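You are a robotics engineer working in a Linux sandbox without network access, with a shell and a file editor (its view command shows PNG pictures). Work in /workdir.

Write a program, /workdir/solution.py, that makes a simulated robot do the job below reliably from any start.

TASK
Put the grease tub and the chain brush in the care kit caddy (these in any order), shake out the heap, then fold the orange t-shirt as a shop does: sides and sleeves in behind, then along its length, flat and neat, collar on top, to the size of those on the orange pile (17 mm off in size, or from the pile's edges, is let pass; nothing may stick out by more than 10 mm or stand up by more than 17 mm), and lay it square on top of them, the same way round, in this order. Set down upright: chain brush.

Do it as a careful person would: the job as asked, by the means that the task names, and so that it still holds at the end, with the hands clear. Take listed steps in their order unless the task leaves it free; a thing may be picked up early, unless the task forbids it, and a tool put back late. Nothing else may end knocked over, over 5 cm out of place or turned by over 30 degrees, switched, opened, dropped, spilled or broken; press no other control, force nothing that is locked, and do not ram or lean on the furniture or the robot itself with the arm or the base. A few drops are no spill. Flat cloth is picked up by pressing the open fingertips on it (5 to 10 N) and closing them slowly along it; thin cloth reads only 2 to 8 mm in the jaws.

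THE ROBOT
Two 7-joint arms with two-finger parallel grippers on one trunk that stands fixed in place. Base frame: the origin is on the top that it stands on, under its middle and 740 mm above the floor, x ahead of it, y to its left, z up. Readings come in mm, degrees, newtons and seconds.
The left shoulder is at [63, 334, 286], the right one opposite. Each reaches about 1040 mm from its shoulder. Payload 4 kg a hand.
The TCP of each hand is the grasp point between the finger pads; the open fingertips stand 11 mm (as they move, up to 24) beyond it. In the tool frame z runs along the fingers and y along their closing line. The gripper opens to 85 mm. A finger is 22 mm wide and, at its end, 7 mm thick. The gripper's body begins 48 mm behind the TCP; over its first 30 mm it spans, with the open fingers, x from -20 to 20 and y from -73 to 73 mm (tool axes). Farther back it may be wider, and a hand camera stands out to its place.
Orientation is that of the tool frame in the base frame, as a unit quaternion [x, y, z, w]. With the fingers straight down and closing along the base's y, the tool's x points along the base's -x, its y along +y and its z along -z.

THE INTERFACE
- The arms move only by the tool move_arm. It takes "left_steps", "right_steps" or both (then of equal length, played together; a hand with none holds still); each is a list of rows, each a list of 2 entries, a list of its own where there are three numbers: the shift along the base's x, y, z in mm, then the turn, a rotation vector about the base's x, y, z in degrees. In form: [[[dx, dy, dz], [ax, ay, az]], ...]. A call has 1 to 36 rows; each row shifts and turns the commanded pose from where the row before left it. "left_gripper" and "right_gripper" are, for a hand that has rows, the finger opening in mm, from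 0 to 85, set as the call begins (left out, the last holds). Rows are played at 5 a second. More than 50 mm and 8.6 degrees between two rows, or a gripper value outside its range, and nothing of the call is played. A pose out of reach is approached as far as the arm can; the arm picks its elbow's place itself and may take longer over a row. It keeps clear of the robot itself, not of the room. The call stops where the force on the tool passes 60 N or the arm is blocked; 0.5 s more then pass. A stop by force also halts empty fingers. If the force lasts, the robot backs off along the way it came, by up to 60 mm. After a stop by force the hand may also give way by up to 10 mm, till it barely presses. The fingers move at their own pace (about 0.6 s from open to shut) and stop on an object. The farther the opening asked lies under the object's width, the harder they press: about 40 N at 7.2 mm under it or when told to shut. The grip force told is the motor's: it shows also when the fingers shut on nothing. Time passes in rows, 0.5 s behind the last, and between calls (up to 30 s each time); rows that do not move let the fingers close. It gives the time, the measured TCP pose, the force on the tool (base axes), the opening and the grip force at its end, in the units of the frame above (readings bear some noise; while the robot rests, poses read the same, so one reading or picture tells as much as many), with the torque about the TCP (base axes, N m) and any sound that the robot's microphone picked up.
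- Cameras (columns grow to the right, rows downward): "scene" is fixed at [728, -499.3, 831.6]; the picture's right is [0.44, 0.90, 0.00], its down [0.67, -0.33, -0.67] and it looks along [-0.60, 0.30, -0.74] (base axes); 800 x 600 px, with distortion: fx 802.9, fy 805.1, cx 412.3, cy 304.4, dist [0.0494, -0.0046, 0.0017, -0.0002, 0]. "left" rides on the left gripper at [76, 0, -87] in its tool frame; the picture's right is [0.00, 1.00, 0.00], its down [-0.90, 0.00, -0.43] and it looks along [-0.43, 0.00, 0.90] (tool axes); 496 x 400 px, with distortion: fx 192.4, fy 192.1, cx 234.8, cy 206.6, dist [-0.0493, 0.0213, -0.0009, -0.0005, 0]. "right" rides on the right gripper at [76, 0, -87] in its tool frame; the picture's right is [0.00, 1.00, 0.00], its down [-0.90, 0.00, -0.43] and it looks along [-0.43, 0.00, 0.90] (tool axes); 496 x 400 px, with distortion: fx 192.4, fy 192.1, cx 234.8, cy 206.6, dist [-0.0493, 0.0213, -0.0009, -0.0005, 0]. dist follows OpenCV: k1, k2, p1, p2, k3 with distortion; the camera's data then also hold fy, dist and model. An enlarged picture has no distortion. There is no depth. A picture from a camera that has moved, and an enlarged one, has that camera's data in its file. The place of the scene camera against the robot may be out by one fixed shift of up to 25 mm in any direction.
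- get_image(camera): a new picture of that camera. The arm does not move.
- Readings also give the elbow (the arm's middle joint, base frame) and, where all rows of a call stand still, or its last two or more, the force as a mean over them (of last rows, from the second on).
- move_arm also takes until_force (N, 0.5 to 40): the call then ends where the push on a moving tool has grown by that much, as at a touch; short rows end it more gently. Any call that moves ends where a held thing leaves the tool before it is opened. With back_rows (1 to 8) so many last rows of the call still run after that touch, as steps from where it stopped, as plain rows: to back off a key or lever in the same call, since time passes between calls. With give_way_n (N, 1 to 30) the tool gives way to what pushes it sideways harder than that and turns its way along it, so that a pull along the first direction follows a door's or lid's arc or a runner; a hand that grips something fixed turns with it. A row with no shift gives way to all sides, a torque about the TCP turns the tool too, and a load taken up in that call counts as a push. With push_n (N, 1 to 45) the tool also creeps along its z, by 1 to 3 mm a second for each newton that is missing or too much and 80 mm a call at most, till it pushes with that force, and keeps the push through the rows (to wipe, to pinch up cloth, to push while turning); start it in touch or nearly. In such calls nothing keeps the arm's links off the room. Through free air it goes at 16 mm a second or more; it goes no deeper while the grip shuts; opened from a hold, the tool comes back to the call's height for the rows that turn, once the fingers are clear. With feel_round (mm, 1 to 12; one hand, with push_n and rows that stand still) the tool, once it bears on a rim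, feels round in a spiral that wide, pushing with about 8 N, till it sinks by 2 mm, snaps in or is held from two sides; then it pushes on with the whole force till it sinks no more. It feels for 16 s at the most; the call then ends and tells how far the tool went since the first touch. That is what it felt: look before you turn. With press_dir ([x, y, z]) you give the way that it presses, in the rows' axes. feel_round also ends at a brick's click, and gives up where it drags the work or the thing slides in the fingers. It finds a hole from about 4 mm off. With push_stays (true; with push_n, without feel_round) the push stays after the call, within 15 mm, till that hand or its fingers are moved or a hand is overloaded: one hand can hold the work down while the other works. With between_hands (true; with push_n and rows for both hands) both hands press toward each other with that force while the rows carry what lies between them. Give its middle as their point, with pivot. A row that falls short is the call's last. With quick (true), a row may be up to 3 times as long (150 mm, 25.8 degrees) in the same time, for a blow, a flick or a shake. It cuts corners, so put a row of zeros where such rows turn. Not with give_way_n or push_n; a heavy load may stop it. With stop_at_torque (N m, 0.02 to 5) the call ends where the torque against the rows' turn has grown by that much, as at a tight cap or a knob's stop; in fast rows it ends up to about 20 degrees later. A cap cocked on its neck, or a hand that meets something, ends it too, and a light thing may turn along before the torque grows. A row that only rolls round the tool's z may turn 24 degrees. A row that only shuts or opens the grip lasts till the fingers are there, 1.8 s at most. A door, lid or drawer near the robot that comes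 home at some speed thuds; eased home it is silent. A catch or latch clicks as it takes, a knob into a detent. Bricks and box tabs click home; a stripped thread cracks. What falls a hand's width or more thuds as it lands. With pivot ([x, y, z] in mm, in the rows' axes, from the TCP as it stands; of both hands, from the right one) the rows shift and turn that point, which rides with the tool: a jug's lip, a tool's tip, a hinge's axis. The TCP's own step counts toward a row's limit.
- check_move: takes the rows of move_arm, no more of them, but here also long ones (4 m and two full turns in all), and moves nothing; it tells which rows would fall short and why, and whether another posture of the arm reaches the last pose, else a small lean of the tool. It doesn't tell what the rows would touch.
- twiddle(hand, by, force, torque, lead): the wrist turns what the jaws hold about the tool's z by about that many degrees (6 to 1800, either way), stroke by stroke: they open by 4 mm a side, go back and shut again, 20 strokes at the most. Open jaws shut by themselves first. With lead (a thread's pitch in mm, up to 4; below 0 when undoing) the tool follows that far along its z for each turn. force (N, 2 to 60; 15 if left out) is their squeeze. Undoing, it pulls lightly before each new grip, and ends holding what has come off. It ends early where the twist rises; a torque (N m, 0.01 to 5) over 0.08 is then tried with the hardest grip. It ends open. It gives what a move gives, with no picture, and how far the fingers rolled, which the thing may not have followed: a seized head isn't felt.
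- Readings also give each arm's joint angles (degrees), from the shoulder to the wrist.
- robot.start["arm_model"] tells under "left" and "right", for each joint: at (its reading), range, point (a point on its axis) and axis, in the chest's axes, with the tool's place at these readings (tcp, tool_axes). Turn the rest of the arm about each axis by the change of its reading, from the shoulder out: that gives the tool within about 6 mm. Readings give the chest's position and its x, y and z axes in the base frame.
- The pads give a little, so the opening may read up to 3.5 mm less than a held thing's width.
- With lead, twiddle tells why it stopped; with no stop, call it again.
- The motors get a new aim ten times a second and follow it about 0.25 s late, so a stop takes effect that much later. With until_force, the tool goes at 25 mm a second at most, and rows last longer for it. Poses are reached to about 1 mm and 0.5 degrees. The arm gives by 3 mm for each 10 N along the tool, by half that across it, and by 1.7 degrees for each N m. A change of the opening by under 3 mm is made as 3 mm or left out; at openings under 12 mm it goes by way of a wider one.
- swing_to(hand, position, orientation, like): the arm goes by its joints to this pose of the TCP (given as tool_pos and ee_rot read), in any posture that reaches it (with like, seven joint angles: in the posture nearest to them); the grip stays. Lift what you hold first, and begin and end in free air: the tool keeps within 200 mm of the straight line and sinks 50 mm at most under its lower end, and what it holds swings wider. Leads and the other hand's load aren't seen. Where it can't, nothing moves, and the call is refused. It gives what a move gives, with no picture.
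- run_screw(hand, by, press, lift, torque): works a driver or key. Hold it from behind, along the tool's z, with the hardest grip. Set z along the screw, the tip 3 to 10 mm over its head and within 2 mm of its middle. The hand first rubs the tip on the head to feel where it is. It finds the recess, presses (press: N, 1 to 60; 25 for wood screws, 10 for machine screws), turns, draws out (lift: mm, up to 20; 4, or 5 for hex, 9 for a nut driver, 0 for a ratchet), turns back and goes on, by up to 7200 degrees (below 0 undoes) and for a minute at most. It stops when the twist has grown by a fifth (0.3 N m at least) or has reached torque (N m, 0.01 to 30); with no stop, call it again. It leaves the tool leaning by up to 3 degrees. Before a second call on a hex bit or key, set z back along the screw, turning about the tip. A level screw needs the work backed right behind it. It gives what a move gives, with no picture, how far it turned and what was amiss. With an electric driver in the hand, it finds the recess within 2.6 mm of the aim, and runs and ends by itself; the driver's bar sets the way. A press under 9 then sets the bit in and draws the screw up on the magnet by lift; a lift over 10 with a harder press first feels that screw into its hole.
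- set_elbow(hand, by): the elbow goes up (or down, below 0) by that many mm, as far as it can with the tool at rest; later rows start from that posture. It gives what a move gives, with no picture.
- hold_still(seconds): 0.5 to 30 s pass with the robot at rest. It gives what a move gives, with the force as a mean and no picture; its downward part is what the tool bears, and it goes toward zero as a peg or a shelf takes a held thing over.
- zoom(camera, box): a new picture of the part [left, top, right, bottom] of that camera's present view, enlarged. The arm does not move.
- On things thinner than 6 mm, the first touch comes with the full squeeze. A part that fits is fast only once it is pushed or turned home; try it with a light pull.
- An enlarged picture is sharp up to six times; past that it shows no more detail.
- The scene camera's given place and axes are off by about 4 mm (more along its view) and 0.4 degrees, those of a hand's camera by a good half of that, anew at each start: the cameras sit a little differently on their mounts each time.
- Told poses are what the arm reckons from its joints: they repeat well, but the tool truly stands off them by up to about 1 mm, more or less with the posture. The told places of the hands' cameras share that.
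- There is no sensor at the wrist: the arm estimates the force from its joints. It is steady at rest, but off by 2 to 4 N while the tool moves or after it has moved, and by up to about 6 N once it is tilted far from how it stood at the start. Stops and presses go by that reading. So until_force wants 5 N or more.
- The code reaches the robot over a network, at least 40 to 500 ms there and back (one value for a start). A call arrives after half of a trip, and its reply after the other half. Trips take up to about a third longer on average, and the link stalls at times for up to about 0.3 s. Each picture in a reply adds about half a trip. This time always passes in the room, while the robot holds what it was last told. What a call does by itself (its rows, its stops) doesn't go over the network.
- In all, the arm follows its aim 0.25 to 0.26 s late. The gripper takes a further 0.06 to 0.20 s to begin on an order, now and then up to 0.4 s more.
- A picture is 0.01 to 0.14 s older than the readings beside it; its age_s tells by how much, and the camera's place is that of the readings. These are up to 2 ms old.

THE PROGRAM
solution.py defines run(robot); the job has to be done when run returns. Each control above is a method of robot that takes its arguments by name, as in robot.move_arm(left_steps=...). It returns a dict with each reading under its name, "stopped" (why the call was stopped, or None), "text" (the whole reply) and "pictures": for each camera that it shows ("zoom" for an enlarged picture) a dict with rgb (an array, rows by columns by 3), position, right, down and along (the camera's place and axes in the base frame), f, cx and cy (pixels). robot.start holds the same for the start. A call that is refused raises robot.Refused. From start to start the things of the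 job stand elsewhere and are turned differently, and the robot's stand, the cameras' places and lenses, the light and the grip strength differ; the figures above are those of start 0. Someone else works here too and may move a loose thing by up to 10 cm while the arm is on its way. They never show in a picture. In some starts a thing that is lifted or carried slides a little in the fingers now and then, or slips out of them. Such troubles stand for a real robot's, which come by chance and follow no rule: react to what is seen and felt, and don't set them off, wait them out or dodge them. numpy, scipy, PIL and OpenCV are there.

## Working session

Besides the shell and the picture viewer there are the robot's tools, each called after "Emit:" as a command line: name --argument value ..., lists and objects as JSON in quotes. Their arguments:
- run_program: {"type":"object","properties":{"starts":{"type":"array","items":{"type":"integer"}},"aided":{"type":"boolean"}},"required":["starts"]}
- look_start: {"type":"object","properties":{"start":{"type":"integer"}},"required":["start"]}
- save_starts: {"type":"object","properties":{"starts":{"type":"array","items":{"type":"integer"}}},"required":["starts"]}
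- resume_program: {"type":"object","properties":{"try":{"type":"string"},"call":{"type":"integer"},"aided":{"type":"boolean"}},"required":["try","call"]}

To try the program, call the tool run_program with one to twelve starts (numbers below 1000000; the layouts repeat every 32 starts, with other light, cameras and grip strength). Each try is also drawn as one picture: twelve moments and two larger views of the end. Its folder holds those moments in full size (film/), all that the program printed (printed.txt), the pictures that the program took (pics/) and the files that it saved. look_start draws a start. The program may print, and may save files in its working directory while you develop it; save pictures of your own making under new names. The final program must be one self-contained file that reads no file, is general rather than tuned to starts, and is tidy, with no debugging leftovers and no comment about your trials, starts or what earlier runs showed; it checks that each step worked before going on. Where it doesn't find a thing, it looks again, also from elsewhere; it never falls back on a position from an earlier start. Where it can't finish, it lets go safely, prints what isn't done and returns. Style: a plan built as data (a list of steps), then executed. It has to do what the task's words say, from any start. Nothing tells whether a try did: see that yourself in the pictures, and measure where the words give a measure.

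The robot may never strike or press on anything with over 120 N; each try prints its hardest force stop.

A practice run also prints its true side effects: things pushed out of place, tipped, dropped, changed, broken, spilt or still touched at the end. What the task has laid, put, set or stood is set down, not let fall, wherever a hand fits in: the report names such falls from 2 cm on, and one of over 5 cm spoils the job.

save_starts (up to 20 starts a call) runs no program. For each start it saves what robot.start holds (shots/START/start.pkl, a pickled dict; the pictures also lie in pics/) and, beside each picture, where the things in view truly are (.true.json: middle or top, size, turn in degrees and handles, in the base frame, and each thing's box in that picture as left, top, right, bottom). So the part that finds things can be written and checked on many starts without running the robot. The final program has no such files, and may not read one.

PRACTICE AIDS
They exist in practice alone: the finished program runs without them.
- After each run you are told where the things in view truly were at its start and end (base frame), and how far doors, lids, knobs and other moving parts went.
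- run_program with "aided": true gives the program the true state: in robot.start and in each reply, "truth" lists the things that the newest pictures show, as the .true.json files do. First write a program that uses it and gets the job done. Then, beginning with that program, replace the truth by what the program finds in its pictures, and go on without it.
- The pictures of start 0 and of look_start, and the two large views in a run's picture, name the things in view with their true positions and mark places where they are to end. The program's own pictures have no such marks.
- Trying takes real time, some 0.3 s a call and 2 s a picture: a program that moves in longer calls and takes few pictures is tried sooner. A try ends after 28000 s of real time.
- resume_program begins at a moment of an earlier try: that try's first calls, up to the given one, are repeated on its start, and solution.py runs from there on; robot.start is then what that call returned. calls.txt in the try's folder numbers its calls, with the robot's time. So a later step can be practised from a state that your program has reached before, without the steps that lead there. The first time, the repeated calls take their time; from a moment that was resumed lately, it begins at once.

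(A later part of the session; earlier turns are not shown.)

```bash
cd /workdir; cat src/h_fold.py src/i_pile.py src/y_plan.py
```

```text
# ---------------------------------------------------------------------------------------------
# Folding
# ---------------------------------------------------------------------------------------------
ARCH = np.array([[0.12, 0.45], [0.3, 0.85], [0.5, 1.0], [0.7, 0.8], [0.88, 0.3], [1.0, 0.0]])
FOLDED_WIDTH, FOLDED_LENGTH = 186.0, 241.0


def cloth_points(job):
    """The places that the shirt covers, in its own frame."""
    plan, mask = job.sight or survey(job)
    return job.shirt.own(plan.grid[opened(mask, 3)])


def collar_top(own):
    return np.percentile(own[own[:, 1] > -60, 1], 99.7)


def side_edges(own, y, band=12):
    """Where the outline lies on either side, the wall's side first."""
    row = own[abs(own[:, 1] - y) < band, 0]
    if not len(row):
        raise Spoilt("the shirt's outline is not where it should be")
    return np.percentile(row, [99.5, 0.5])


def align_frame(job, lowest):
    """Lays the shirt's frame along the middle of the folded strip, with its origin at the collar's top."""
    own, rows = cloth_points(job), np.arange(lowest, -40, 15)
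    slope, offset = np.polyfit(rows, [side_edges(own, y).mean() for y in rows], 1)
    job.shirt = Frame(job.shirt.place(offset, 0), job.shirt.angle + np.degrees(np.arctan(slope)))
    job.shirt = Frame(job.shirt.place(0, collar_top(cloth_points(job))), job.shirt.angle)
    return cloth_points(job)


def find_cuff(job, side):
    """Where to pinch a sleeve: its distance from the middle line, and its y."""
    own = cloth_points(job) * [side, 1]
    upper = own[own[:, 1] > -175]
    reach = upper @ [1, 0.15]
    return upper[reach > reach.max() - 3].mean(0) - [7, 4]


def tucked_in(job, side):
    """How far the outline falls short at a shoulder or under an arm."""
    plan, mask = job.sight
    places = job.shirt.place(side * np.array([130, 150, HALF_BODY, HALF_BODY]), np.array([-38, -50, -215, -240]))
    return max(-plan.sample(depth_map(plan, mask), places).min(), 0)


def stretch_sleeves(job):
    """Draws the sleeves apart until the chest lies flat."""
    arms, shirt, sides = job.arms, job.shirt, {"left": 1, "right": -1}
    cuffs = {hand: find_cuff(job, side) for hand, side in sides.items()}
    slack = {hand: 2 * tucked_in(job, side) for hand, side in sides.items()}
    log("cuffs", np.round(list(cuffs.values())).tolist(), "slack", np.round(list(slack.values()))) #DEV
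    spots = {hand: (*shirt.place(sides[hand] * x, y), shirt.angle) for hand, (x, y) in cuffs.items()}
    arms.travel({hand: [u, v, 130, yaw] for hand, (u, v, yaw) in spots.items()})
    take_edges(arms, spots, {hand: -side * shirt.across for hand, side in sides.items()}, least=1.5)
    ends = {hand: [*shirt.place(sides[hand] * min(x + slack[hand] + 4, 222), max(y, -135)), 18, shirt.angle] for hand, (x, y) in cuffs.items()}
    with contextlib.suppress(Slip):
        arms.go(arms.plan({hand: [moved(arms.aim[hand][:4], up=10), end, moved(end, up=-10)] for hand, end in ends.items()}, spacing=20), step=6)
    arms.grip(HANDS, 30)
    locate_shirt(job)


def arch(start, end, height):
    return [moved(start + (end - start) * share, up=height * rise) for share, rise in ARCH]


def turn_over(arms, ends, steepness, spare, play):
    """Carries the pinched cloth over in an arch, to a stop for each hand. Shortly before it is laid down, spare tells
    for each hand how much too far out the crease lies; if that is over the play, the cloth is lifted and carried farther."""
    starts, first = {hand: arms.aim[hand][:4].copy() for hand in ends}, 0
    for last_pass in (False, False, True):
        spans = {hand: end[:2] - starts[hand][:2] for hand, end in ends.items()}
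        ways = {hand: arch(starts[hand], end, steepness[hand] * norm(spans[hand]) / 2) for hand, end in ends.items()}
        arms.travel({hand: way[first:-1] for hand, way in ways.items()}, step=30)
        check_hold(arms, ends)
        excess = {hand: np.clip(spare(hand), 0, 25) for hand in ends}
        if last_pass or max(excess.values()) < play:
            break
        arms.travel({hand: way[3:1:-1] for hand, way in ways.items()}, step=30)
        ends, first = {hand: moved(end, 2 * excess[hand] * unit(spans[hand])) for hand, end in ends.items()}, 2
    arms.travel({hand: way[-1] for hand, way in ways.items()}, step=30)


def seen_by(job, hand, y, level):
    """The places of the shirt, in its own frame, that a hand's camera sees round a point of its middle line."""
    centre = job.shirt.place(0, y)
    plan = job.arms.look(hand).plan(centre - 190, centre + 190, level)
    own = job.shirt.own(plan.grid[opened(orange(plan.rgb) & plan.seen, 2)])
    return own[abs(own[:, 0]) < HALF_BODY]


def loose_parts(job, side):
    """Where to pinch the hem's corner and the sleeve on one side, as far as they still lie outside."""
    own = cloth_points(job) * [side, 1]
    outside, grips = own[own[:, 0] > 132], {}
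    if np.sum(outside[:, 1] < -350) > 100:
        hem = np.percentile(own[(own[:, 0] > 110) & (own[:, 0] < 140), 1], 0.3)
        grips["left"] = np.array([side_edges(own, hem + 22)[0] - 6, hem + 18])
    if np.sum(outside[:, 1] > -175) > 300:
        grips["right"] = find_cuff(job, side)
    return grips


def fold_side(job, side):
    """Folds one side with its sleeve in over the back."""
    arms, shirt, second = job.arms, job.shirt, side > 0
    grips = loose_parts(job, side)
    if not grips:
        return
    own = cloth_points(job) * [side, 1]
    rows = {"left": (own[:, 1].min() + 55, 30), "right": (-110, 50)}
    creases = {"left": (side_edges(own, *rows["left"]).sum() + FOLDED_WIDTH) / 2, "right": FOLDED_WIDTH / 2}
    if second:
        creases = {hand: side_edges(own, *rows[hand])[1] + FOLDED_WIDTH for hand in HANDS}
    log("grips", side, np.round(list(grips.values())).tolist(), np.round(list(creases.values())), round(tucked_in(job, side))) #DEV

    def spare(hand):
        edges = side_edges(seen_by(job, hand, rows[hand][0], 10) * [side, 1], *rows[hand])
        log("crease", side, hand, edges.round(), (edges[0] - creases[hand]).round()) #DEV
        return edges[0] - creases[hand] - 5

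    spots = {hand: (*shirt.place(side * x, y), shirt.angle) for hand, (x, y) in grips.items()}
    arms.travel({hand: [u, v, 130, yaw] for hand, (u, v, yaw) in spots.items()})
    take_edges(arms, spots, {hand: -side * shirt.across for hand in spots}, least=1.2)
    allowance = {"left": 17, "right": 11} if second else {"left": 15, "right": 8}
    levels = {"left": 12, "right": 21 if second else 15}
    ends = {hand: np.array([*shirt.place(side * (2 * creases[hand] - x + allowance[hand]), y), levels[hand], shirt.angle])
            for hand, (x, y) in grips.items()}
    try:
        turn_over(arms, ends, {"left": 0.9, "right": 0.75}, spare, 9)
    except Slip:
        arms.travel({hand: [moved(end, up=20), end] for hand, end in ends.items()}, step=30)
    stroke_out(arms, -side * shirt.across, 22, {hand: levels[hand] for hand in ends})
    survey(job)
    log("crease after", side, [(side_edges(cloth_points(job) * [side, 1], *rows[hand]) - [creases[hand], 0]).round().tolist() for hand in HANDS]) #DEV
    if loose_parts(job, side):
        raise Trouble("a part of that side still lies outside")


def fold_length(job):
    """Folds the hem up to the shoulders."""
    if cloth_points(job)[:, 1].min() > -300:
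        return
    own = align_frame(job, -390)
    arms, shirt = job.arms, job.shirt
    widths = [np.ptp(side_edges(own, y)) for y in range(-390, -50, 40)]
    if max(widths) > FOLDED_WIDTH + 45 or min(widths) < FOLDED_WIDTH - 45:
        raise Spoilt("the folded sides do not run straight")
    grips = {hand: (x, own[abs(own[:, 0] - x) < 10, 1].min() + 9) for hand, x in zip(HANDS, side_edges(own, -395, 20) + [-16, 16])}
    hem = np.mean([y for x, y in grips.values()])
    log("grips", np.round(list(grips.values())).tolist(), "widths", np.round(widths)) #DEV

    def spare(hand):
        seen = seen_by(job, hand, -130, 15) * [1 if hand == "left" else -1, 1]
        fold = np.median([seen[abs(seen[:, 0] - x) < 4, 1].min(initial=-200) for x in range(30, 75, 5)])
        top = np.clip(seen[:, 1].max(initial=0), 0, 20)
        log("fold", hand, fold.round(), "top", seen[:, 1].max().round()) #DEV
        return top - fold - FOLDED_LENGTH

    yaws = {"left": shirt.angle + 90, "right": shirt.angle + 270}
    spots = {hand: (*shirt.place(x, y), yaws[hand]) for hand, (x, y) in grips.items()}
    arms.travel({"left": [[60, 330, 250, -20], [*spots["left"][:2], 100, yaws["left"]]],
                 "right": [[250, 80, 250, 130], [*spots["right"][:2], 100, yaws["right"]]]})
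    take_edges(arms, spots, {hand: shirt.along for hand in HANDS}, 44, from_outside=True)
    goals = {"left": -95, "right": -105}
    try:
        turn_over(arms, {hand: np.array([*shirt.place(x, goals[hand] + hem - y), 26, yaws[hand]]) for hand, (x, y) in grips.items()},
                  {hand: DEV["steep"] for hand in HANDS}, spare, 3)
    except Slip:
        arms.travel({hand: arch(arms.aim[hand][:4], np.array([u, v, 12, yaw]), 80) for hand, (u, v, yaw) in spots.items()}, step=30)
        raise
    stroke_out(arms, shirt.along, 30, {hand: 29 for hand in HANDS})
    arms.travel({"left": [moved(arms.aim["left"][:4], up=90), [*shirt.place(100, -200), 250, 0]],
                 "right": [moved(arms.aim["right"][:4], up=130), [380, 0, 260, 120]]})


# ---------------------------------------------------------------------------------------------
# Onto the pile
# ---------------------------------------------------------------------------------------------
PILE_AREA = ((-560.0, BENCH_EDGE), (-60.0, 220.0))
PILE_VIEWS = ((-270, -30), (-350, -60), (-240, -110))
PILE_SIZE, PILE_TOP, PILE_MIDDLE = np.array([189.0, 229.0]), 62.0, np.array([0.0, -108.0])
DRAWN_OUT = ((-0.085, 1.04), (0.09, 0.87), (0.37, 0.64), (0.645, 0.385), (0.855, 0.17))


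def round_post(arms, to_pile):
    """Swings the left arm between its own foot and the post, to the pile's side of them or back."""
    here, there = (-20, -100) if to_pile else (-100, -20)
    if (heading(arms.aim["left"][:2] - FOOT["left"]) < -60) != to_pile:
        arms.travel({"left": [*(FOOT["left"] + 235 * toward(here)), 385, here - 20]})
        arms.swing("left", np.array([*(FOOT["left"] + 235 * toward(there)), 385, there - 20, 0, 0]))


def find_pile(job):
    """Finds the top shirt of the orange pile, and the way its collar points."""
    arms = job.arms
    round_post(arms, True)
    centre = find_cloth(arms, "left", [viewpoint(place, 480, -120) for place in PILE_VIEWS], PILE_AREA, PILE_TOP - 10)
    for height, yaw in ((420, -120), (440, -100), (400, -140)):
        arms.travel({"left": viewpoint(centre, height, yaw)})
        plan = close_look(arms, "left", centre - 190, centre + 190, PILE_TOP - 10)
        mask = cloth_mask(plan)
        centre = plan.grid[mask].mean(0)
        fits = [fit_outline(plan, mask, FOLDED, Frame(centre + 113 * toward(angle), angle)) for angle in (60, 90, 120)]
        job.pile, misfit = min(fits, key=lambda fit: np.abs(fit[1]).mean())
        log("pile", job.pile.origin.round(), round(job.pile.angle, 1), np.abs(misfit).mean().round(1)) #DEV
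        if np.abs(misfit).mean() < 6:
            round_post(arms, False)
            return
    raise Trouble("the pile's outline is not clear")


def clear_bottles(job):
    """Draws the folded shirt back by its fold, where a bottle leaves no room for a hand at its shoulders."""
    for _ in range(2):
        survey(job, -120, 400, 12)
        own = align_frame(job, -200)
        bottles = [job.shirt.own(centre) for centre, height in job.bottles if height > 50]
        room = min([y + 0.5 * max(abs(abs(x) - 72) - 25, 0) for x, y in bottles if y > -30], default=np.inf)
        log("room", np.round(room)) #DEV
        if room > 36:
            return
        fold = job.shirt.place(0, own[abs(own[:, 0]) < 12, 1].min())
        tug(job.arms, fold, -job.shirt.along, min(56 - room, 35), 0, -100)
        job.sight = None


def hanging(frame, width, z):
    """Stops for both hands as they hold the folded shirt by its shoulders; the frame points the way its collar will."""
    return pair(frame.origin, frame.angle - 90, width, z, (frame.angle - 270, frame.angle + 90))


def pinch_layers(arms, shirt, places, inner, outer):
    """Pinches the folded shirt from its upper edge to a line across it, with the inner fingers kept on that line."""
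    opening, width = outer - inner, places[1] - places[0]
    line = Frame(shirt.place(places.mean(), (inner + outer) / 2), shirt.angle + 180)
    arms.grip(HANDS, opening)
    arms.steer(in_turn(hanging(line, width, 40)), cant=0)
    arms.go({hand: grazing(arms.aim[hand], opening) for hand in HANDS}, step=10)
    for gap in (*np.linspace(opening, 15, 5)[1:], 0):
        by = (opening - 15) / 8 - 0.5 if gap else 3
        arms.go({hand: grazing(moved(arms.aim[hand], by * line.along), max(gap, 10)) for hand in HANDS}, grip=gap)


def hangs_below(arms, frame, level):
    """Whether cloth hangs down past a level, between the hands."""
    view = arms.look("scene")
    x, z = np.meshgrid(np.arange(-110.0, 110, 2), np.arange(0.0, 300, 2))
    pixels = view.project(np.dstack([frame.place(x, 0), z])).astype(np.float32)
    cloth = opened(orange(cv2.remap(view.rgb, pixels[..., 0], pixels[..., 1], cv2.INTER_LINEAR)), 2)
    log("hangs to", [z[cloth & (abs(x - k) < 15)].min(initial=999) for k in (-60, 0, 60)], "level", round(level)) #DEV
    return np.sum(cloth & (z < level)) > 60


def take_shoulders(job):
    """Pinches all layers of the folded shirt at both its shoulders, and lifts it."""
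    own = align_frame(job, -200)
    arms, shirt = job.arms, job.shirt
    sides = side_edges(own, -90, 25)[::-1]
    places, top = sides + [20, -20], collar_top(own)
    edge = np.mean([own[abs(own[:, 0] - x) < 8, 1].max() for x in places])
    fold = np.mean([own[abs(own[:, 0] - x) < 15, 1].min() for x in places / 2])
    inner, width = max(top - max(75 + 1.5 * (top - fold - 236), 62), edge - 82), places[1] - places[0]
    line = Frame(shirt.place(places.mean(), (inner + edge) / 2), shirt.angle + 180)
    log("shoulders", sides.round(), "top", top.round(), "edge", edge.round(), "L", (top - fold).round(), "inner", (inner - top).round()) #DEV
    arms.travel({"left": [*line.place(130, 60), 240, line.angle - 270]})
    arms.travel({"right": [[400, 120, 260, 130], [*line.place(-110, -20), 220, line.angle + 30]]})
    arms.steer(in_turn(hanging(line, width + 30, 130)))
    pinch_layers(arms, shirt, places, inner, edge + 2)
    log("layers", arms.gap("left"), arms.gap("right")) #DEV
    if min(arms.gap(hand) for hand in HANDS) < 3:
        raise Trouble("a hand has not caught all layers")
    line, reach = Frame(shirt.place(places.mean(), inner + 9), line.angle), inner - fold + 5

    def along_line(*way):
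        return in_turn(*[hanging(Frame(line.place(0, y), line.angle), width, z) for y, z in way])

    arms.steer(along_line((15, 55), (50, 120), (105, 175), (155, 240), (160, 320)), step=25)
    check_hold(arms, HANDS)
    if hangs_below(arms, Frame(line.place(0, 160), line.angle), 320 - reach - 75):
        arms.steer(along_line((250, 400), (310, 380), (310, 330), (190, 220), (60, 90), (-35, 12)), step=25)
        stroke_out(arms, shirt.along, 25, {hand: 12 for hand in HANDS})
        raise Trouble("the hem has dropped from the fingers")
    job.held = width, reach, top - fold - 17


def lay_on_pile(job):
    """Carries the hanging shirt round the post and draws it onto the pile, its fold first."""
    arms, pile, (width, reach, length) = job.arms, job.pile, job.held
    fold = -106 - length / 2

    def over_pile(*way):
        return in_turn(*[hanging(Frame(pile.place(0, y), pile.angle), width, PILE_TOP + z) for y, z in way])

    clear = reach + 45
    way = [Frame((10, 160), 125), Frame((-120, 90), 110), Frame((pile.origin[0] - 10, 40), (pile.angle + 100) / 2)]
    arms.steer(in_turn(*[hanging(frame, width, PILE_TOP + clear + z) for frame, z in zip(way, (-10, 0, 0))]), step=35)
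    arms.steer(over_pile((-130, clear), (fold - 8, clear - 6)), step=30)
    check_hold(arms, HANDS)
    arms.steer(over_pile(*[(fold + y * reach, z * reach) for y, z in DRAWN_OUT], (fold + reach, 10)), step=20)
    check_hold(arms, HANDS)
    arms.grip(HANDS, 36)
    with contextlib.suppress(OutOfReach):
        arms.steer(over_pile((fold + reach + 8, 14), (5, 14)), step=12, spacing=25, graze=True)
    with contextlib.suppress(OutOfReach):
        arms.steer({hand: [moved(arms.aim[hand][:4], -10 * pile.along, 50)] for hand in HANDS}, step=25)
    arms.steer(in_turn(hanging(Frame(pile.place(0, -60), pile.angle), width + 50, 240)), step=25, spacing=70)
    arms.steer({"right": [[-50, 110, 260, 170], [200, 150, 300, 120]]}, spacing=70)


def top_shirt(job):
    """The places that the laid shirt covers, in the pile's frame, and its height at each."""
    if job.relief is None:
        arms, centre, yaw, views = job.arms, job.pile.place(0, -112), -120, []
        for side in (0, -1, 1):
            arms.travel({"left": viewpoint(centre + side * 70 * left_of(toward(yaw)), 410, yaw)}, grip=60)
            arms.untwist("left")
            views.append(close_view(arms, "left", centre - 150, centre + 150, 80))
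        log("PILE", DEV["n"] - 4) #DEV
        x, y = np.meshgrid(np.arange(-125, 125.0), np.arange(-255, 40.0))
        height = relief(views, job.pile.place(x, y), PILE_TOP + np.arange(-4, 62, 1.5)) - PILE_TOP
        height = ndimage.gaussian_filter(height, 3)
        pixels = views[0].project(np.dstack([job.pile.place(x, y), PILE_TOP + np.maximum(height, 8)])).astype(np.float32)
        colour = closed(orange(cv2.remap(views[0].rgb, pixels[..., 0], pixels[..., 1], cv2.INTER_LINEAR)), 12)
        raised = height > np.where((y > -58) & (abs(x) < 45), 2, 11)
        parts = blobs(opened(ndimage.binary_fill_holes(ndimage.binary_fill_holes(colour) & raised), 4), 20000)
        if not parts:
            raise Trouble("the shirt is not seen on the pile")
        job.relief = np.stack([x, y], -1)[parts[0]], height[parts[0]]
        log("edges", top_edges(job.relief[0]).round().tolist(), "high", job.relief[1].max().round()) #DEV
    return job.relief


def top_edges(own):
    """The laid shirt's lowest x and y, and its highest x and y."""
    sides = np.median([side_edges(own, y, 5) for y in range(-180, -40, 10)], 0)
    fold = np.percentile([own[abs(own[:, 0] - x) < 3, 1].min(initial=0) for x in range(-70, 71, 5)], 20)
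    return np.array([[sides[1], fold], [sides[0], own[:, 1].max()]])


def humps(own, height, least):
    """The places that stand up, from the fold to the collar."""
    height, found = height * np.all(np.abs(own - PILE_MIDDLE) < [84, 108], 1), []
    while height.max() > least and len(found) < 7:
        found.append(np.clip(own[np.argmax(height)], PILE_MIDDLE - [74, 98], PILE_MIDDLE + [74, 104]))
        log("pat", found[-1], height.max().round()) #DEV
        height[norm(own - found[-1]) < 36] = 0
    return sorted(found, key=lambda hump: hump[1])


def press(job, x, way, turn):
    """Leads the left hand's fingertips along a way on the pile, given as y and height, from above and back up."""
    arms, pile = job.arms, job.pile
    spot = pile.place(x, way[0][0])
    yaw = nearest_yaw("left", spot, pile.angle + turn, -130 - 0.67 * turn)
    arms.travel({"left": [*spot, PILE_TOP + 70, yaw]}, grip=22)
    top = arms.plan({"left": [[*spot, PILE_TOP + 9, yaw]]}, cant=0)["left"][-1]
    path = [moved(top, (y - way[0][0]) * pile.along, z - 9) for y, z in [(way[0][0], 70), *way, (way[-1][0], 70)]]
    arms.go({"left": path}, step=21)
    job.relief = None


def pat_down(job, limits):
    """Presses the places that stand up, once for each of some heights."""
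    for least in limits:
        for x, y in humps(*top_shirt(job), least):
            press(job, x, [(y, 9), (y, 9)], 0)


def smooth_collar(job):
    """Strokes both ends of the collar outward."""
    own = top_shirt(job)[0]
    neck = np.mean(top_edges(own)[:, 0])
    for side in (1, -1):
        half = own[abs(side * (own[:, 0] - neck) - 50) < 32]
        x, y = half[half[:, 1] > half[:, 1].max() - 3].mean(0)
        log("collar", round(x), round(y)) #DEV
        press(job, x, [(y - 34, 40), (y - 24, 20), (y - 14, 14), (y - 4, 13), (y + 4, 13)], 90)


def draw_square(job):
    """Draws the shirt by its fold or by its shoulders, where its ends lie off those of the pile."""
    arms, pile = job.arms, job.pile
    for _ in range(2):
        own = top_shirt(job)[0]
        fold, top = top_edges(own)[:, 1] - PILE_MIDDLE[1]
        spare = np.clip(PILE_SIZE[1] - 8 - (top - fold), 0, 12)
        to_fold, to_collar = (spare + top + fold) / 2, (spare - top - fold) / 2
        log("square", round(fold), round(top), round(to_fold), round(to_collar)) #DEV
        if to_fold > 5:
            edge = pile.place(0, np.median([own[abs(own[:, 0] - x) < 3, 1].min() for x in range(-20, 21, 5)]))
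            tug(arms, edge, -pile.along, min(to_fold + 7, 28), PILE_TOP + 5, -190)
            job.relief = None
        if to_collar > 5:
            for x in (-66, 66):
                edge = pile.place(x, own[abs(own[:, 0] - x) < 8, 1].max())
                tug(arms, edge, pile.along, min(to_collar + 6, 24), PILE_TOP + 5, -190)
            job.relief = None


def check_pile(job):
    """Measures the laid shirt against the pile."""
    own, height = top_shirt(job)
    edges = top_edges(own)
    size, off = edges[1] - edges[0] - PILE_SIZE, np.abs(edges - PILE_MIDDLE) - PILE_SIZE / 2
    if max(np.abs(size).max(), np.abs(off).max()) > 17:
        raise Trouble("it is off by %.0f mm in size and by %.0f mm at an edge" % (np.abs(size).max(), np.abs(off).max()))
    if height.max() > np.median(height) + 17:
        raise Trouble("a part stands up by %.0f mm" % (height.max() - np.median(height)))


# ---------------------------------------------------------------------------------------------
# The plan. Each step has a name, an action with its arguments, and the step from which the work
# is taken up again if it goes wrong (None where that would not help).
# ---------------------------------------------------------------------------------------------
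KIT, HEAP, SIDES = "find the care kit", "open the heap", "fold the first side in"
PLAN = [
    ("check the left hand's camera", check_camera, (), "check the left hand's camera"),
    ("make room for the right hand", make_room, (), "make room for the right hand"),
    (KIT, look_over_kit, (), KIT),
    ("put the grease tub in the caddy", stow, (TUB,), KIT),
    ("put the chain brush in the caddy", stow, (BRUSH,), KIT),
    (HEAP, open_heap, (), HEAP),
    ("shake the shirt by its sleeves", shake_by_sleeves, (), HEAP),
    ("shake the shirt by its hem", shake_by_hem, (), HEAP),
    ("lay the shirt face down", lay_face_down, (), HEAP),
    ("stretch the sleeves", stretch_sleeves, (), SIDES),
    (SIDES, fold_side, (-1,), SIDES),
    ("fold the second side in", fold_side, (1,), SIDES),
    ("fold the shirt along its length", fold_length, (), SIDES),
    ("find the pile", find_pile, (), "find the pile"),
    ("make room at the shirt's shoulders", clear_bottles, (), SIDES),
    ("lift the folded shirt", take_shoulders, (), SIDES),
    ("lay the shirt on the pile", lay_on_pile, (), None),
    ("pat the shirt flat", pat_down, ((30,),), "pat the shirt flat"),
    ("draw the shirt square", draw_square, (), "smooth the collar"),
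    ("smooth the collar", smooth_collar, (), "pat down what still stands up"),
    ("pat down what still stands up", pat_down, ((32, 33, 34),), "pat down what still stands up"),
    ("get the shirt square and flat on the pile", check_pile, (), None),
]
TRIES = 3


class Job:
    """What is known about the bench."""

    def __init__(self, robot):
        self.arms = Arms(robot)
        self.caddy, self.bottles, self.places = None, [], {}
        self.shirt, self.sight, self.held = None, None, None
        self.pile, self.relief = None, None


def let_go(job):
    """Sets down what the hands hold, opens them and draws them back."""
    arms, job.sight, job.relief = job.arms, None, None
    shut = [hand for hand in HANDS if arms.reading[hand + "_grip_force"] > 5]
    high = {hand: arms.aim[hand] for hand in shut if arms.gap(hand) > 0.6 and arms.aim[hand][2] > 12}
    with contextlib.suppress(Trouble, arms.robot.Refused):
        if any(arms.gap(hand) > 15 for hand in high):
            arms.go({hand: moved(q, up=8 - q[2]) for hand, q in high.items()}, step=5, until_force=7)
        elif high:
            arms.go(arms.plan({hand: [moved(q[:4], up=12 - q[2])] for hand, q in high.items()}), step=10, until_force=9)
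    for hand in HANDS:
        with contextlib.suppress(Trouble, arms.robot.Refused):
            if hand in shut:
                arms.grip([hand], min(arms.gap(hand) + 20, 85))
            if arms.aim[hand][2] < 130:
                arms.go({hand: backed_off(arms.aim[hand], 90)}, step=20)


def run(robot):
    job, names = Job(robot), [step[0] for step in PLAN]
    index, failures = 0, []
    while index < len(PLAN):
        name, action, arguments, again = PLAN[index]
        log("==", name, "call", DEV.get("calls", 0), "pic", DEV["n"]) #DEV
        dev_save(job, name) #DEV
        try:
            action(job, *arguments)
            index += 1
        except (Trouble, robot.Refused, ValueError, IndexError) as trouble:
            print("Could not %s: %s." % (name, trouble))
            log("TROUBLE", repr(trouble), "" if isinstance(trouble, Trouble) else __import__("traceback").format_exc()) #DEV
            let_go(job)
            failures.append(name)
            if again is None or failures.count(name) == TRIES:
                print("Not done: %s." % "; ".join(names[index:]))
                return
            index = names.index(HEAP if isinstance(trouble, Spoilt) and again == SIDES else again)
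    print("Done: the tub and the brush are in the caddy, and the folded shirt lies on the pile.")
```

```bash
cd /workdir; cat src/a_geometry.py src/b_arms.py
```

```text
import contextlib

import cv2
import numpy as np
from scipy import ndimage
from scipy.optimize import least_squares
from scipy.spatial.transform import Rotation

# ---------------------------------------------------------------------------------------------
# Geometry. Work is done in the bench frame: u along the wall, v toward the wall, z up (mm).
# A hand's pose is [u, v, z, yaw, lean u, lean v]: the place of its shut fingertips, the direction
# of its camera's side, and the tilt (degrees) toward which its fingers point.
# ---------------------------------------------------------------------------------------------
BENCH = Rotation.from_euler("z", -45, degrees=True).as_matrix()
WALL, ELBOW_WIDTH = 450.0, 78.0
HANDS = ("left", "right")
FOOT = {"left": (BENCH.T @ [60, 330, 0])[:2], "right": (BENCH.T @ [60, -330, 0])[:2]}
SHOULDER_Z, UPPER_ARM, FOREARM, WRIST_TO_TIP, TCP_TO_TIP = 286.0, 421.0, 314.0, 334.0, 24.0
POST = np.array([[0, 0, 0, 0, 0, 35, 48], [-78, -78, 118, 44, 44, 102, 30], [-6, -6, 120, -150, -150, 940, 20]], float)
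BEHIND_POST = np.array([[-6 + k / 2, -6 - k, 120, -150 + k / 2, -150 - k, 940, 20] for k in (50, 100, 150, 200, 250)])


class Trouble(Exception):
    """A step did not go as planned."""


class Slip(Trouble):
    """A hand has lost what it held."""


class Spoilt(Trouble):
    """The shirt lies so that it has to be shaken out anew."""


class OutOfReach(Trouble):
    """An arm has fallen short of a pose."""


def other(hand):
    return "right" if hand == "left" else "left"


def norm(a):
    return np.linalg.norm(a, axis=-1)


def unit(a):
    a = np.asarray(a, float)
    return a / np.maximum(norm(a), 1e-9)[..., None]


def heading(d):
    return np.degrees(np.arctan2(d[1], d[0]))


def toward(angle):
    return np.array([np.cos(np.radians(angle)), np.sin(np.radians(angle))])


def left_of(d):
    return np.array([-d[1], d[0]])


def wrap(angle):
    return (angle + 180) % 360 - 180


def moved(q, by=(0, 0), up=0.0):
    shifted = np.array(q, float)
    shifted[:3] += [by[0], by[1], up]
    return shifted


def tool_axes(q):
    """The tool's axes (as columns) in the bench frame, for one pose or many."""
    q = np.asarray(q, float)
    zero = np.zeros_like(q[..., 0])
    tilt = Rotation.from_rotvec(np.stack([q[..., 5], -q[..., 4], zero], -1), degrees=True)
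    turn = Rotation.from_rotvec(np.stack([zero, zero, q[..., 3]], -1), degrees=True)
    return (tilt * turn).as_matrix() * [1, -1, -1]


def grazing(q, opening):
    """The pose at the height at which the lower fingertip just meets the bench."""
    x, y, z = np.abs(tool_axes(q[:6])[2])
    return moved(q, up=11 * x + (opening / 2 + 7) * y - 13 * (opening / 85) ** 2 * z - q[2])


def pose_from_reading(position, quaternion):
    axes = BENCH.T @ Rotation.from_quat(quaternion).as_matrix()
    lean = unit(axes[:2, 2]) * np.degrees(np.arccos(np.clip(-axes[2, 2], -1, 1)))
    upright = Rotation.from_rotvec([-lean[1], lean[0], 0], degrees=True).as_matrix() @ axes
    return np.array([*(BENCH.T @ position + TCP_TO_TIP * axes[:, 2]), heading(upright[:, 0]), *lean])


def in_range(hand, xy, yaw):
    """The same direction, counted so that the wrist's end stop is not crossed."""
    outward = heading(np.asarray(xy[:2]) - FOOT[hand])
    return outward + wrap(yaw - outward)


def upright_rod(xy, height, radius):
    """An obstacle, given like all others by two ends and a radius."""
    return [xy[0], xy[1], 0, xy[0], xy[1], max(height - 0.6 * radius, 1), radius]


class Chain:
    """An arm's joints: tells how the elbow will swing while the tool follows a path."""

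    def __init__(self, hand, model):
        chest = np.array([0, 0, SHOULDER_Z])
        self.hand = hand
        self.zero = np.array(model["at"])
        self.points = (np.array(model["point"]) + chest) @ BENCH
        self.axes = unit(model["axis"]) @ BENCH
        self.tool = BENCH.T @ np.array(model["tool_axes"]).T
        self.tip = (np.array(model["tcp"]) + chest) @ BENCH + TCP_TO_TIP * self.tool[:, 2]

    def place(self, joints):
        turns = Rotation.from_rotvec(self.axes * (joints - self.zero)[:, None], degrees=True).as_matrix()
        turned, shift, points, axes = np.eye(3), np.zeros(3), [], []
        for point, axis, turn in zip(self.points, self.axes, turns):
            points.append(turned @ point + shift)
            axes.append(turned @ axis)
            shift = shift + turned @ (point - turn @ point)
            turned = turned @ turn
        return turned @ self.tip + shift, turned @ self.tool, np.array(points), np.array(axes)

    def swivel(self, joints):
        """The elbow's angle from upright, about the line from the shoulder to the wrist."""
        points = self.place(joints)[2]
        line, elbow = unit(points[5] - points[1]), points[3] - points[1]
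        upward = unit([0, 0, 1] - line * line[2])
        return heading([elbow @ upward, elbow @ np.cross(upward, line)])

    def jacobian(self, joints):
        tip, _, points, axes = self.place(joints)
        return np.vstack([np.cross(axes, tip - points).T / 1000, axes.T])

    def nearer(self, joints, q, free=1.0):
        """Joint angles that bring the tool nearer to a pose, with the least change."""
        tip, tool = self.place(joints)[:2]
        jacobian = self.jacobian(joints) * free
        error = [*(q[:3] - tip) / 1000, *Rotation.from_matrix(tool_axes(q) @ tool.T).as_rotvec()]
        change = np.degrees(jacobian.T @ np.linalg.solve(jacobian @ jacobian.T + 1e-5 * np.eye(6), error))
        return joints + change / max(np.abs(change).max() / 25, 1)

    def follow(self, joints, start, poses):
        """The joint angles at each pose of a path."""
        result = []
        for before, after in zip([start, *poses], poses):
            for q in np.linspace(before, after, 4)[1:]:
                joints = self.nearer(joints, q)
            result.append(joints)
        return np.array(result)

    def posture(self, q, swivel=0.0):
        """The joint angles for a pose, with the elbow so many degrees to the side of the arm's line."""
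        wrist = q[:3] - WRIST_TO_TIP * tool_axes(q)[:, 2] - [*FOOT[self.hand], SHOULDER_Z]
        span, outward, sense = norm(wrist), heading(wrist), -1 if self.hand == "left" else 1
        bend = np.degrees(np.arccos(np.clip((span ** 2 - UPPER_ARM ** 2 - FOREARM ** 2) / (2 * UPPER_ARM * FOREARM), -1, 1)))
        lift = np.degrees(np.arccos(wrist[2] / span)) - heading([UPPER_ARM, 0] + FOREARM * toward(bend))
        turn = sense * (outward - 45)
        reached = np.clip(turn, -165, 165)
        joints = np.array([reached, lift, reached - turn, bend, 0, 180 - lift - bend, sense * (q[3] - outward)])
        for _ in range(8):
            joints = self.nearer(joints, q, np.arange(7) != 2)
        for _ in range(40):
            lack = swivel - self.swivel(joints)
            if abs(lack) < 0.6:
                break
            idle = np.linalg.svd(self.jacobian(joints))[2][-1]
            rate = self.swivel(joints + idle) - self.swivel(joints)
            joints = self.nearer(joints + np.clip(lack / rate, -8, 8) * idle, q)
        return self.nearer(joints, q)


def hand_balls(opening):
    """Balls [x, y, z, radius] that cover a hand, in tool axes from its fingertips."""
    half = opening / 2
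    balls = [[x, side * y, z, radius] for side in (1, -1) for x, y, z, radius in
             ((6, half + 3, -6, 6), (-6, half + 3, -6, 6), (0, half + 3, -24, 12), (0, half + 10, -46, 17))]
    balls += [[0, side * (0.3 * half + 40), -86, 21] for side in (1, -1)]
    balls += [[0, 0, -99, 40], [0, 0, -144, 45], [0, 0, -199, 45], [0, 0, -264, 45], [0, 0, -334, 58],
              [76, 0, -121, 20], [65, 28, -194, 24], [65, -28, -194, 24], [-52, 0, -134, 24]]
    return np.array(balls, float)


def arm_balls(hand, q, opening, swivel):
    """Balls [poses, balls, 4] that cover hand and arm, and the room that the joints have left."""
    q = np.atleast_2d(q)
    axes, own = tool_axes(q), hand_balls(opening)
    centres = q[:, None, :3] + np.einsum("nij,bj->nbi", axes, own[:, :3])
    shoulder = np.array([*FOOT[hand], SHOULDER_Z])
    wrist = q[:, :3] - WRIST_TO_TIP * axes[:, :, 2]
    span, line = norm(wrist - shoulder), unit(wrist - shoulder)
    along = np.clip((UPPER_ARM ** 2 - FOREARM ** 2 + span ** 2) / (2 * span), 0, UPPER_ARM)
    upward = unit([0, 0, 1] - line * line[:, 2:])
    swivel = np.radians(np.reshape(swivel, (-1, 1)))
    outward = np.cos(swivel) * upward + np.sin(swivel) * np.cross(upward, line)
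    elbow = shoulder + line * along[:, None] + outward * np.sqrt(UPPER_ARM ** 2 - along ** 2)[:, None]
    share = np.array([0.25, 0.5, 0.75, 1.0])[None, :, None]
    forearm = wrist[:, None] + share * (elbow - wrist)[:, None]
    upper = shoulder + (share - 0.25) * (elbow - shoulder)[:, None]
    centres = np.concatenate([centres, forearm, upper], 1)
    radii = np.broadcast_to(np.concatenate([own[:, 3], [45, 45, 48, 64, 66, 50, 50, 52]])[:, None], (*centres.shape[:2], 1))
    forward = np.einsum("ni,nij->jn", unit(wrist - elbow), axes)
    bend = np.degrees(np.arccos(np.clip(forward[2], -1, 1)))
    offset = wrist[:, :2] - FOOT[hand]
    twist = q[:, 3] - heading(offset.T)
    twist = np.abs(twist + wrap(heading(forward) - twist))
    slack = np.min([span - 238, 732 - span, norm(offset) - 130, 3 * (117 - bend), 3 * (175 - twist)], 0)
    return np.concatenate([centres, radii], 2), slack


def gap_to_rods(balls, rods):
    gap = np.full(len(balls), np.inf)
    for rod in rods:
        offset, along = balls[..., :3] - rod[:3], rod[3:6] - rod[:3]
        nearest = np.clip(offset @ along / (along @ along), 0, 1)[..., None] * along
        gap = np.minimum(gap, (norm(offset - nearest) - balls[..., 3]).min(1) - rod[6])
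    return gap


def gap_between(balls, others):
    a, b = balls[..., :3], others[..., :3]
    squares = np.sum(a * a, -1)[..., None] + np.sum(b * b, -1)[..., None, :] - 2 * a @ np.swapaxes(b, -1, -2)
    return (np.sqrt(np.maximum(squares, 0)) - balls[..., 3:] - others[..., None, :, 3]).min((-1, -2))


def clearances(hand, q, opening, swivel, things, other_arm):
    """How far each pose keeps the arm from its limits and from all that it could touch."""
    balls, slack = arm_balls(hand, q, opening, swivel)
    gripper = balls[:, :len(hand_balls(opening))]
    column = np.array([upright_rod(FOOT[hand], 290, 50)])
    return {"joints": slack,
            "wall": WALL - np.maximum((balls[..., 1] + balls[..., 3]).max(1), balls[:, -5, 1] + ELBOW_WIDTH),
            "bench": (gripper[:, 8:, 2] - gripper[:, 8:, 3]).min(1),
            "post": gap_to_rods(balls, [*POST, *BEHIND_POST]),
            "itself": np.minimum(gap_to_rods(gripper, column), gap_between(gripper, balls[:, -4:])),
            "things": gap_to_rods(gripper, things),
            "other arm": gap_between(balls, other_arm) - 8}


def block_rods(centre, angle, size, height):
    """Rods that fill a flat block whose length points along the angle."""
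    along, radius = toward(angle), height / 2
    ends = [centre + side * (size[1] / 2 - 0.6 * radius) * along for side in (1, -1)]
    offsets = np.linspace(-1, 1, 5) * (size[0] / 2 - 0.6 * radius)
    return [[*(ends[0] + k * left_of(along)), radius, *(ends[1] + k * left_of(along)), radius, radius + 3] for k in offsets]


# ---------------------------------------------------------------------------------------------
# Motion. A stop is [u, v, z, yaw]; the lean that keeps the arm clear is worked out here.
# ---------------------------------------------------------------------------------------------
LEANS = np.array([[0.0, 0.0]] + [tilt * toward(a) for tilt in (4, 8, 13, 18, 24, 30, 37, 45, 54)
                                 for a in np.arange(0, 360, 15 if tilt > 10 else 30)])
MARGINS = {"joints": 24, "wall": 11, "bench": 14, "post": 15, "itself": 24, "things": 12, "other arm": 20}
RIGHT_SWIVELS = (-16.0, -32.0, -48.0, -64.0)
STEP, TURN, SWIVEL_PLAY, LEFT_PLAY = 46.0, 8.4, 8.0, 13.0


def with_leans(stop):
    return np.column_stack([np.tile(stop[:4], (len(LEANS), 1)), LEANS])


class Arms:
    """Moves both hands and keeps the newest readings."""

    def __init__(self, robot):
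        self.robot = robot
        self.reading = dict(robot.start)
        self.chain = {hand: Chain(hand, robot.start["arm_model"][hand]) for hand in HANDS}
        self.things = np.zeros((0, 7))
        self.camera_error = {"left": np.zeros(2), "right": np.zeros(2)}
        self.aim = {}
        for hand in HANDS:
            q = self.measured(hand)
            expected = heading(q[:2] - FOOT[hand]) + self.joints(hand)[6] * (-1 if hand == "left" else 1)
            q[3] = expected + wrap(q[3] - expected)
            self.aim[hand] = q

    def measured(self, hand):
        q = pose_from_reading(self.reading[hand + "_tool_pos"], self.reading[hand + "_ee_rot"])
        if hand in self.aim:
            q[3] = self.aim[hand][3] + wrap(q[3] - self.aim[hand][3])
        return q

    def joints(self, hand):
        return np.array(self.reading[hand + "_joint angles"], float)

    def swivel(self, hand):
        return self.chain[hand].swivel(self.joints(hand))

    def gap(self, hand):
        return self.reading[hand + "_finger_gap"]

    def force(self, hand):
        return BENCH.T @ self.reading[hand + "_force"]

    def plan(self, stops, opening=None, cant=None, spacing=2 * STEP, steered=False):
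        """Poses through the stops, with the least lean that keeps both arms clear. cant is the lean along the
        closing line that the last pose should have. In a steered plan, each pose ends with its elbow's swivel."""
        count = max(len(places) for places in stops.values())
        paths = {hand: [self.aim[hand][:4]] for hand in HANDS}
        for i in range(count):
            goals = {hand: stops[hand][min(i, len(stops[hand]) - 1)] if hand in stops else paths[hand][0] for hand in HANDS}
            moves = [np.array(goals[hand], float) - paths[hand][-1] for hand in HANDS]
            parts = int(np.ceil(max(max(norm(d[:3]) / spacing, abs(d[3]) / (3.8 * TURN), 1) for d in moves)))
            for hand in HANDS:
                paths[hand] += list(np.linspace(paths[hand][-1], goals[hand], parts + 1)[1:])
        count = len(paths["left"]) - 1
        poses = {hand: np.column_stack([paths[hand][1:], np.tile(self.aim[hand][4:] * (hand not in stops), (count, 1))])
                 for hand in HANDS}
        swivel = {hand: np.full(count, self.swivel(hand)) for hand in HANDS}
        width = {hand: max(self.gap(hand), (opening or 0) * (hand in stops)) for hand in HANDS}
        for _ in range(2):
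            for hand in sorted(stops, reverse=steered):
                neighbour = arm_balls(other(hand), poses[other(hand)], width[other(hand)], swivel[other(hand)])[0]
                free = steered and hand == "right"
                choices = np.tile(RIGHT_SWIVELS, (count, 1)) if free else swivel[hand][:, None]
                poses[hand], swivel[hand] = self.lean_along(hand, poses[hand], width[hand], choices, neighbour, cant)
                if not free:
                    swivel[hand] = np.clip(self.drift(hand, poses[hand]), *(np.array([-1, 1]) * (LEFT_PLAY if steered else 180)))
        return {hand: np.column_stack([poses[hand], swivel[hand]]) if steered else poses[hand] for hand in stops}

    def drift(self, hand, poses):
        """The swivel that the elbow will take by itself at each pose of a path."""
        chain = self.chain[hand]
        return np.array([chain.swivel(angles) for angles in chain.follow(self.joints(hand), self.aim[hand], poses)])

    def strain(self, hand, poses, opening, swivel, neighbour):
        """What speaks against each of some poses: its lean, and all that it comes too near to."""
        room = clearances(hand, poses, opening, swivel, self.things, neighbour)
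        lack = np.array([np.maximum(1 - room[name] / margin, 0) for name, margin in MARGINS.items()])
        return 0.5 * norm(poses[:, 4:]) + np.sum(15 * lack + 70 * lack ** 2, 0)

    def other_arm(self, hand):
        hand = other(hand)
        return arm_balls(hand, self.aim[hand], self.gap(hand), self.swivel(hand))[0][0]

    def lean_along(self, hand, poses, opening, swivels, neighbour, cant):
        """The cheapest sequence of leans along a path, and of the swivels that are open to each pose."""
        def effort(lean, swivel):
            return 0.4 * lean + 0.02 * lean ** 2 + 0.15 * np.abs(swivel)

        option, leans = np.divmod(np.arange(swivels.shape[1] * len(LEANS)), len(LEANS))
        leans, angles = LEANS[leans], swivels[0, option]
        change = effort(norm(leans[:, None] - leans), angles[:, None] - angles).astype(np.float32)
        total, choices = effort(norm(leans - self.aim[hand][4:]), angles - self.swivel(hand)), []
        plays = (-SWIVEL_PLAY, SWIVEL_PLAY) if swivels.shape[1] > 1 else (0,)
        for i, q in enumerate(poses):
            states = np.column_stack([np.tile(q[:4], (len(leans), 1)), leans])
            cost = np.mean([self.strain(hand, states, opening, swivels[i, option] + play, neighbour[i]) for play in plays], 0)
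            if cant is not None and i == len(poses) - 1:
                cost += 3 * np.abs(leans @ left_of(toward(q[3])) - cant) + 0.5 * norm(leans)
            if i:
                ways = total.astype(np.float32) + change
                choices.append(np.argmin(ways, 1))
                total = np.min(ways, 1)
            total = total + cost
        picked = [np.argmin(total)]
        for choice in reversed(choices):
            picked.append(choice[picked[-1]])
        picked = picked[::-1]
        return np.column_stack([poses[:, :4], leans[picked]]), swivels[np.arange(len(poses)), option[picked]]

    def sound_part(self, paths):
        """How many poses of the paths can be followed before an elbow has strayed too far."""
        count = len(next(iter(paths.values())))
        for hand, poses in paths.items():
            swivel = self.drift(hand, poses)
            room = [clearances(hand, poses, 0, angle, self.things, self.other_arm(hand)) for angle in (swivel, 0)]
            strays = np.abs(swivel) > 35
            for name in ("wall", "post"):
                strays |= room[0][name] < np.minimum(room[1][name] - 7, 14)
            count = min([count, *np.nonzero(strays)[0]])
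        return count

    def travel(self, stops, step=STEP, grip=None):
        """Takes one hand or both through their stops, and sets the elbows right where they stray."""
        stops = {hand: np.atleast_2d(np.array(places, float)) for hand, places in stops.items()}
        if "left" in stops and self.swivel("left") > 14 and self.aim["left"][2] < 60:
            self.set_elbow("left", 0)
        paths = self.plan(stops, grip, spacing=2 * step)
        count = self.sound_part(paths)
        while count < len(next(iter(paths.values()))):
            if count:
                self.go({hand: path[:count] for hand, path in paths.items()}, step=step, grip=grip)
            for hand in paths:
                self.untwist(hand, 3)
            paths = self.plan({hand: path[count:, :4] for hand, path in paths.items()}, grip, spacing=2.1 * step)
            count = max(self.sound_part(paths), 1)
        self.go(paths, step=step, grip=grip)

    def steer(self, stops, step=STEP, spacing=45, cant=None, graze=False):
        """Takes the hands through their stops, with the right elbow set so that its arm bends round what is in the way.
        With graze, the stops give the height of the lower fingertip."""
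        paths = self.plan(stops, cant=cant, spacing=spacing, steered=True)
        if graze:
            paths = {hand: np.array([moved(grazing(q, self.gap(hand)), up=q[2]) for q in path]) for hand, path in paths.items()}
        while len(next(iter(paths.values()))):
            count = 36
            for hand, path in paths.items():
                wanted, play = (path[:, 6], SWIVEL_PLAY + 3) if hand == "right" else (np.zeros(len(path)), LEFT_PLAY)
                if np.any(np.abs(self.drift(hand, path[:2, :6]) - wanted[:2]) > play):
                    self.set_elbow(hand, wanted[:2].mean())
                strays = np.abs(self.drift(hand, path[:, :6]) - wanted) > play
                count = max(min([count, *np.nonzero(strays)[0]]), 1)
            self.go({hand: path[:count, :6] for hand, path in paths.items()}, step=step)
            paths = {hand: path[count:] for hand, path in paths.items()}

    def set_elbow(self, hand, swivel):
        """Raises or lowers an elbow to a swivel, with the tool at rest."""
        chain = self.chain[hand]
        now, then = (chain.place(joints)[2][3, 2] for joints in (self.joints(hand), chain.posture(self.aim[hand], swivel)))
        joints = self.joints(hand) #DEV
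        reply = self.robot.set_elbow(hand=hand, by=float(then - now + 5 * np.sign(then - now)))
        self.reading.update(reply)
        DEV["calls"] = DEV.get("calls", 0) + 1; log("#%d elbow" % DEV["calls"], hand, "by %.0f" % (then - now), "sw %.0f -> %.0f want %.0f" % (chain.swivel(joints), chain.swivel(self.joints(hand)), swivel), self.joints(hand).round(), self.reading["time_s"], np.round(self.measured(hand) - self.aim[hand], 1), reply["stopped"] or "", [l for l in reply["text"].split("\n") if not l.startswith(("left_", "right_", "time_s", "chest", "left joints", "right joints"))]) #DEV
        if reply["stopped"]:
            raise Trouble(reply["stopped"])

    def cut(self, paths, step):
        """Cuts the hands' paths into poses that lie one row apart."""
        poses = {hand: [self.aim[hand].copy()] for hand in paths}
        for hand in paths:
            if self.aim[hand][2] > 30 and not 0.5 < self.gap(hand) < 15:
                poses[hand][0][:3] += np.clip(self.measured(hand)[:3] - self.aim[hand][:3], -1.5, 1.5)
        for i in range(max(len(path) for path in paths.values())):
            goals = {hand: path[min(i, len(path) - 1)] for hand, path in paths.items()}
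            length = step[i] if np.ndim(step) else step
            moves = [goals[hand] - poses[hand][-1] for hand in paths]
            count = max(max(norm(d[:3]) / length, 1.02 * norm(d[3:]) / TURN, 1) for d in moves)
            for hand in paths:
                poses[hand] += list(np.linspace(poses[hand][-1], goals[hand], int(np.ceil(count - 0.01)) + 1)[1:])
        return {hand: np.array(chain) for hand, chain in poses.items()}

    def go(self, paths, step=STEP, grip=None, **options):
        """Takes the hands through their poses together. Tells whether a touch ended the move."""
        chains = self.cut({hand: np.atleast_2d(path) for hand, path in paths.items()}, step)
        count = len(next(iter(chains.values()))) - 1
        for first in range(0, count, 36):
            call = dict(options)
            for hand, chain in chains.items():
                part = chain[first:first + 37]
                axes = tool_axes(part)
                shifts = np.diff(part[:, :3] - TCP_TO_TIP * axes[:, :, 2], axis=0) @ BENCH.T
                turns = Rotation.from_matrix(BENCH @ axes[1:] @ np.swapaxes(BENCH @ axes[:-1], 1, 2))
                call[hand + "_steps"] = np.stack([shifts, turns.as_rotvec(degrees=True)], 1).tolist()
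                if grip is not None:
                    call[hand + "_gripper"] = float(grip)
                self.aim[hand] = part[-1].copy()
            before = {h: self.joints(h) for h in HANDS} #DEV
            reply = self.robot.move_arm(**call)
            self.reading.update(reply)
            trace_move(self, chains, first, reply, before, options) #DEV
            short = "out of reach" in reply["text"] and any(
                norm(self.measured(hand)[:3] - self.aim[hand][:3]) > 8 for hand in chains)
            if reply["stopped"] or short or "push_n" in options:
                for hand in chains:
                    self.aim[hand] = self.measured(hand)
                    self.aim[hand][2] -= 0.3 * max(self.force(hand)[2], 0)
            if reply["stopped"] and "as much as was asked" in reply["stopped"]:
                return True
            if reply["stopped"] and "left the tool" in reply["stopped"] and all(self.gap(hand) > 20 for hand in chains):
                rest = {hand: chain[np.argmin(norm(chain[:, :3] - self.aim[hand][:3])) + 1:] for hand, chain in chains.items()}
                return self.go({hand: [*part, chains[hand][-1]] for hand, part in rest.items()}, **options)
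            if reply["stopped"] and "left the tool" in reply["stopped"]:
                raise Slip("the load has slipped from the fingers")
            if reply["stopped"]:
                raise Trouble(reply["stopped"])
            if short:
                raise OutOfReach("a pose was out of reach")
        return False

    def grip(self, hands, opening, rows=2, **options):
        self.go({hand: [self.aim[hand]] * rows for hand in hands}, grip=opening, **options)

    def swing(self, hand, q, swivel=0.0):
        """Moves an arm by its joints to a pose in free air, and sets its elbow."""
        axes = BENCH @ tool_axes(q)
        joints = self.joints(hand) #DEV
        reply = self.robot.swing_to(hand=hand, position=(BENCH @ q[:3] - TCP_TO_TIP * axes[:, 2]).tolist(),
                                    orientation=Rotation.from_matrix(axes).as_quat().tolist(),
                                    like=np.clip(self.chain[hand].posture(q, swivel), -175, 175).tolist())
        self.reading.update(reply)
        self.aim[hand] = np.array(q, float)
        DEV["calls"] = DEV.get("calls", 0) + 1; log("#%d swing" % DEV["calls"], hand, joints.round(), self.joints(hand).round(), self.reading["time_s"], np.round(self.measured(hand) - q, 1), reply["stopped"] or "", "gap", self.gap(hand)) #DEV
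        self.aim[hand] = self.measured(hand)
        if reply["stopped"]:
            raise Trouble(reply["stopped"])

    def untwist(self, hand, limit=15, swivel=0.0):
        """Brings an elbow that has strayed back to its swivel, if the arm can do so where it is."""
        if abs(self.swivel(hand) - swivel) > limit or abs(self.joints(hand)[2]) > 2 * limit:
            with contextlib.suppress(self.robot.Refused):
                self.swing(hand, self.aim[hand], swivel)

    def spare_wall(self, poses):
        """Swings the left elbow away from the wall if a path would bring it near."""
        chain = self.chain["left"]
        elbows = [chain.place(joints)[2][3] for joints in chain.follow(self.joints("left"), self.aim["left"], poses)]
        excess = np.max(elbows, 0)[1] + ELBOW_WIDTH + 12 - WALL
        if excess > 0:
            self.untwist("left", 0, self.swivel("left") - 4 - excess / 4)

    def look(self, camera, box=None):
        if box is None:
            reply = self.robot.get_image(camera=camera)
        else:
            reply = self.robot.zoom(camera=camera, box=[int(round(side)) for side in box])
        trace_picture(self, camera, box, reply) #DEV
        view = View(reply["pictures"][camera if box is None else "zoom"])
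        if camera in HANDS:
            view.eye[:2] -= Frame((0, 0), self.aim[camera][3]).place(*self.camera_error[camera])
        return view
```

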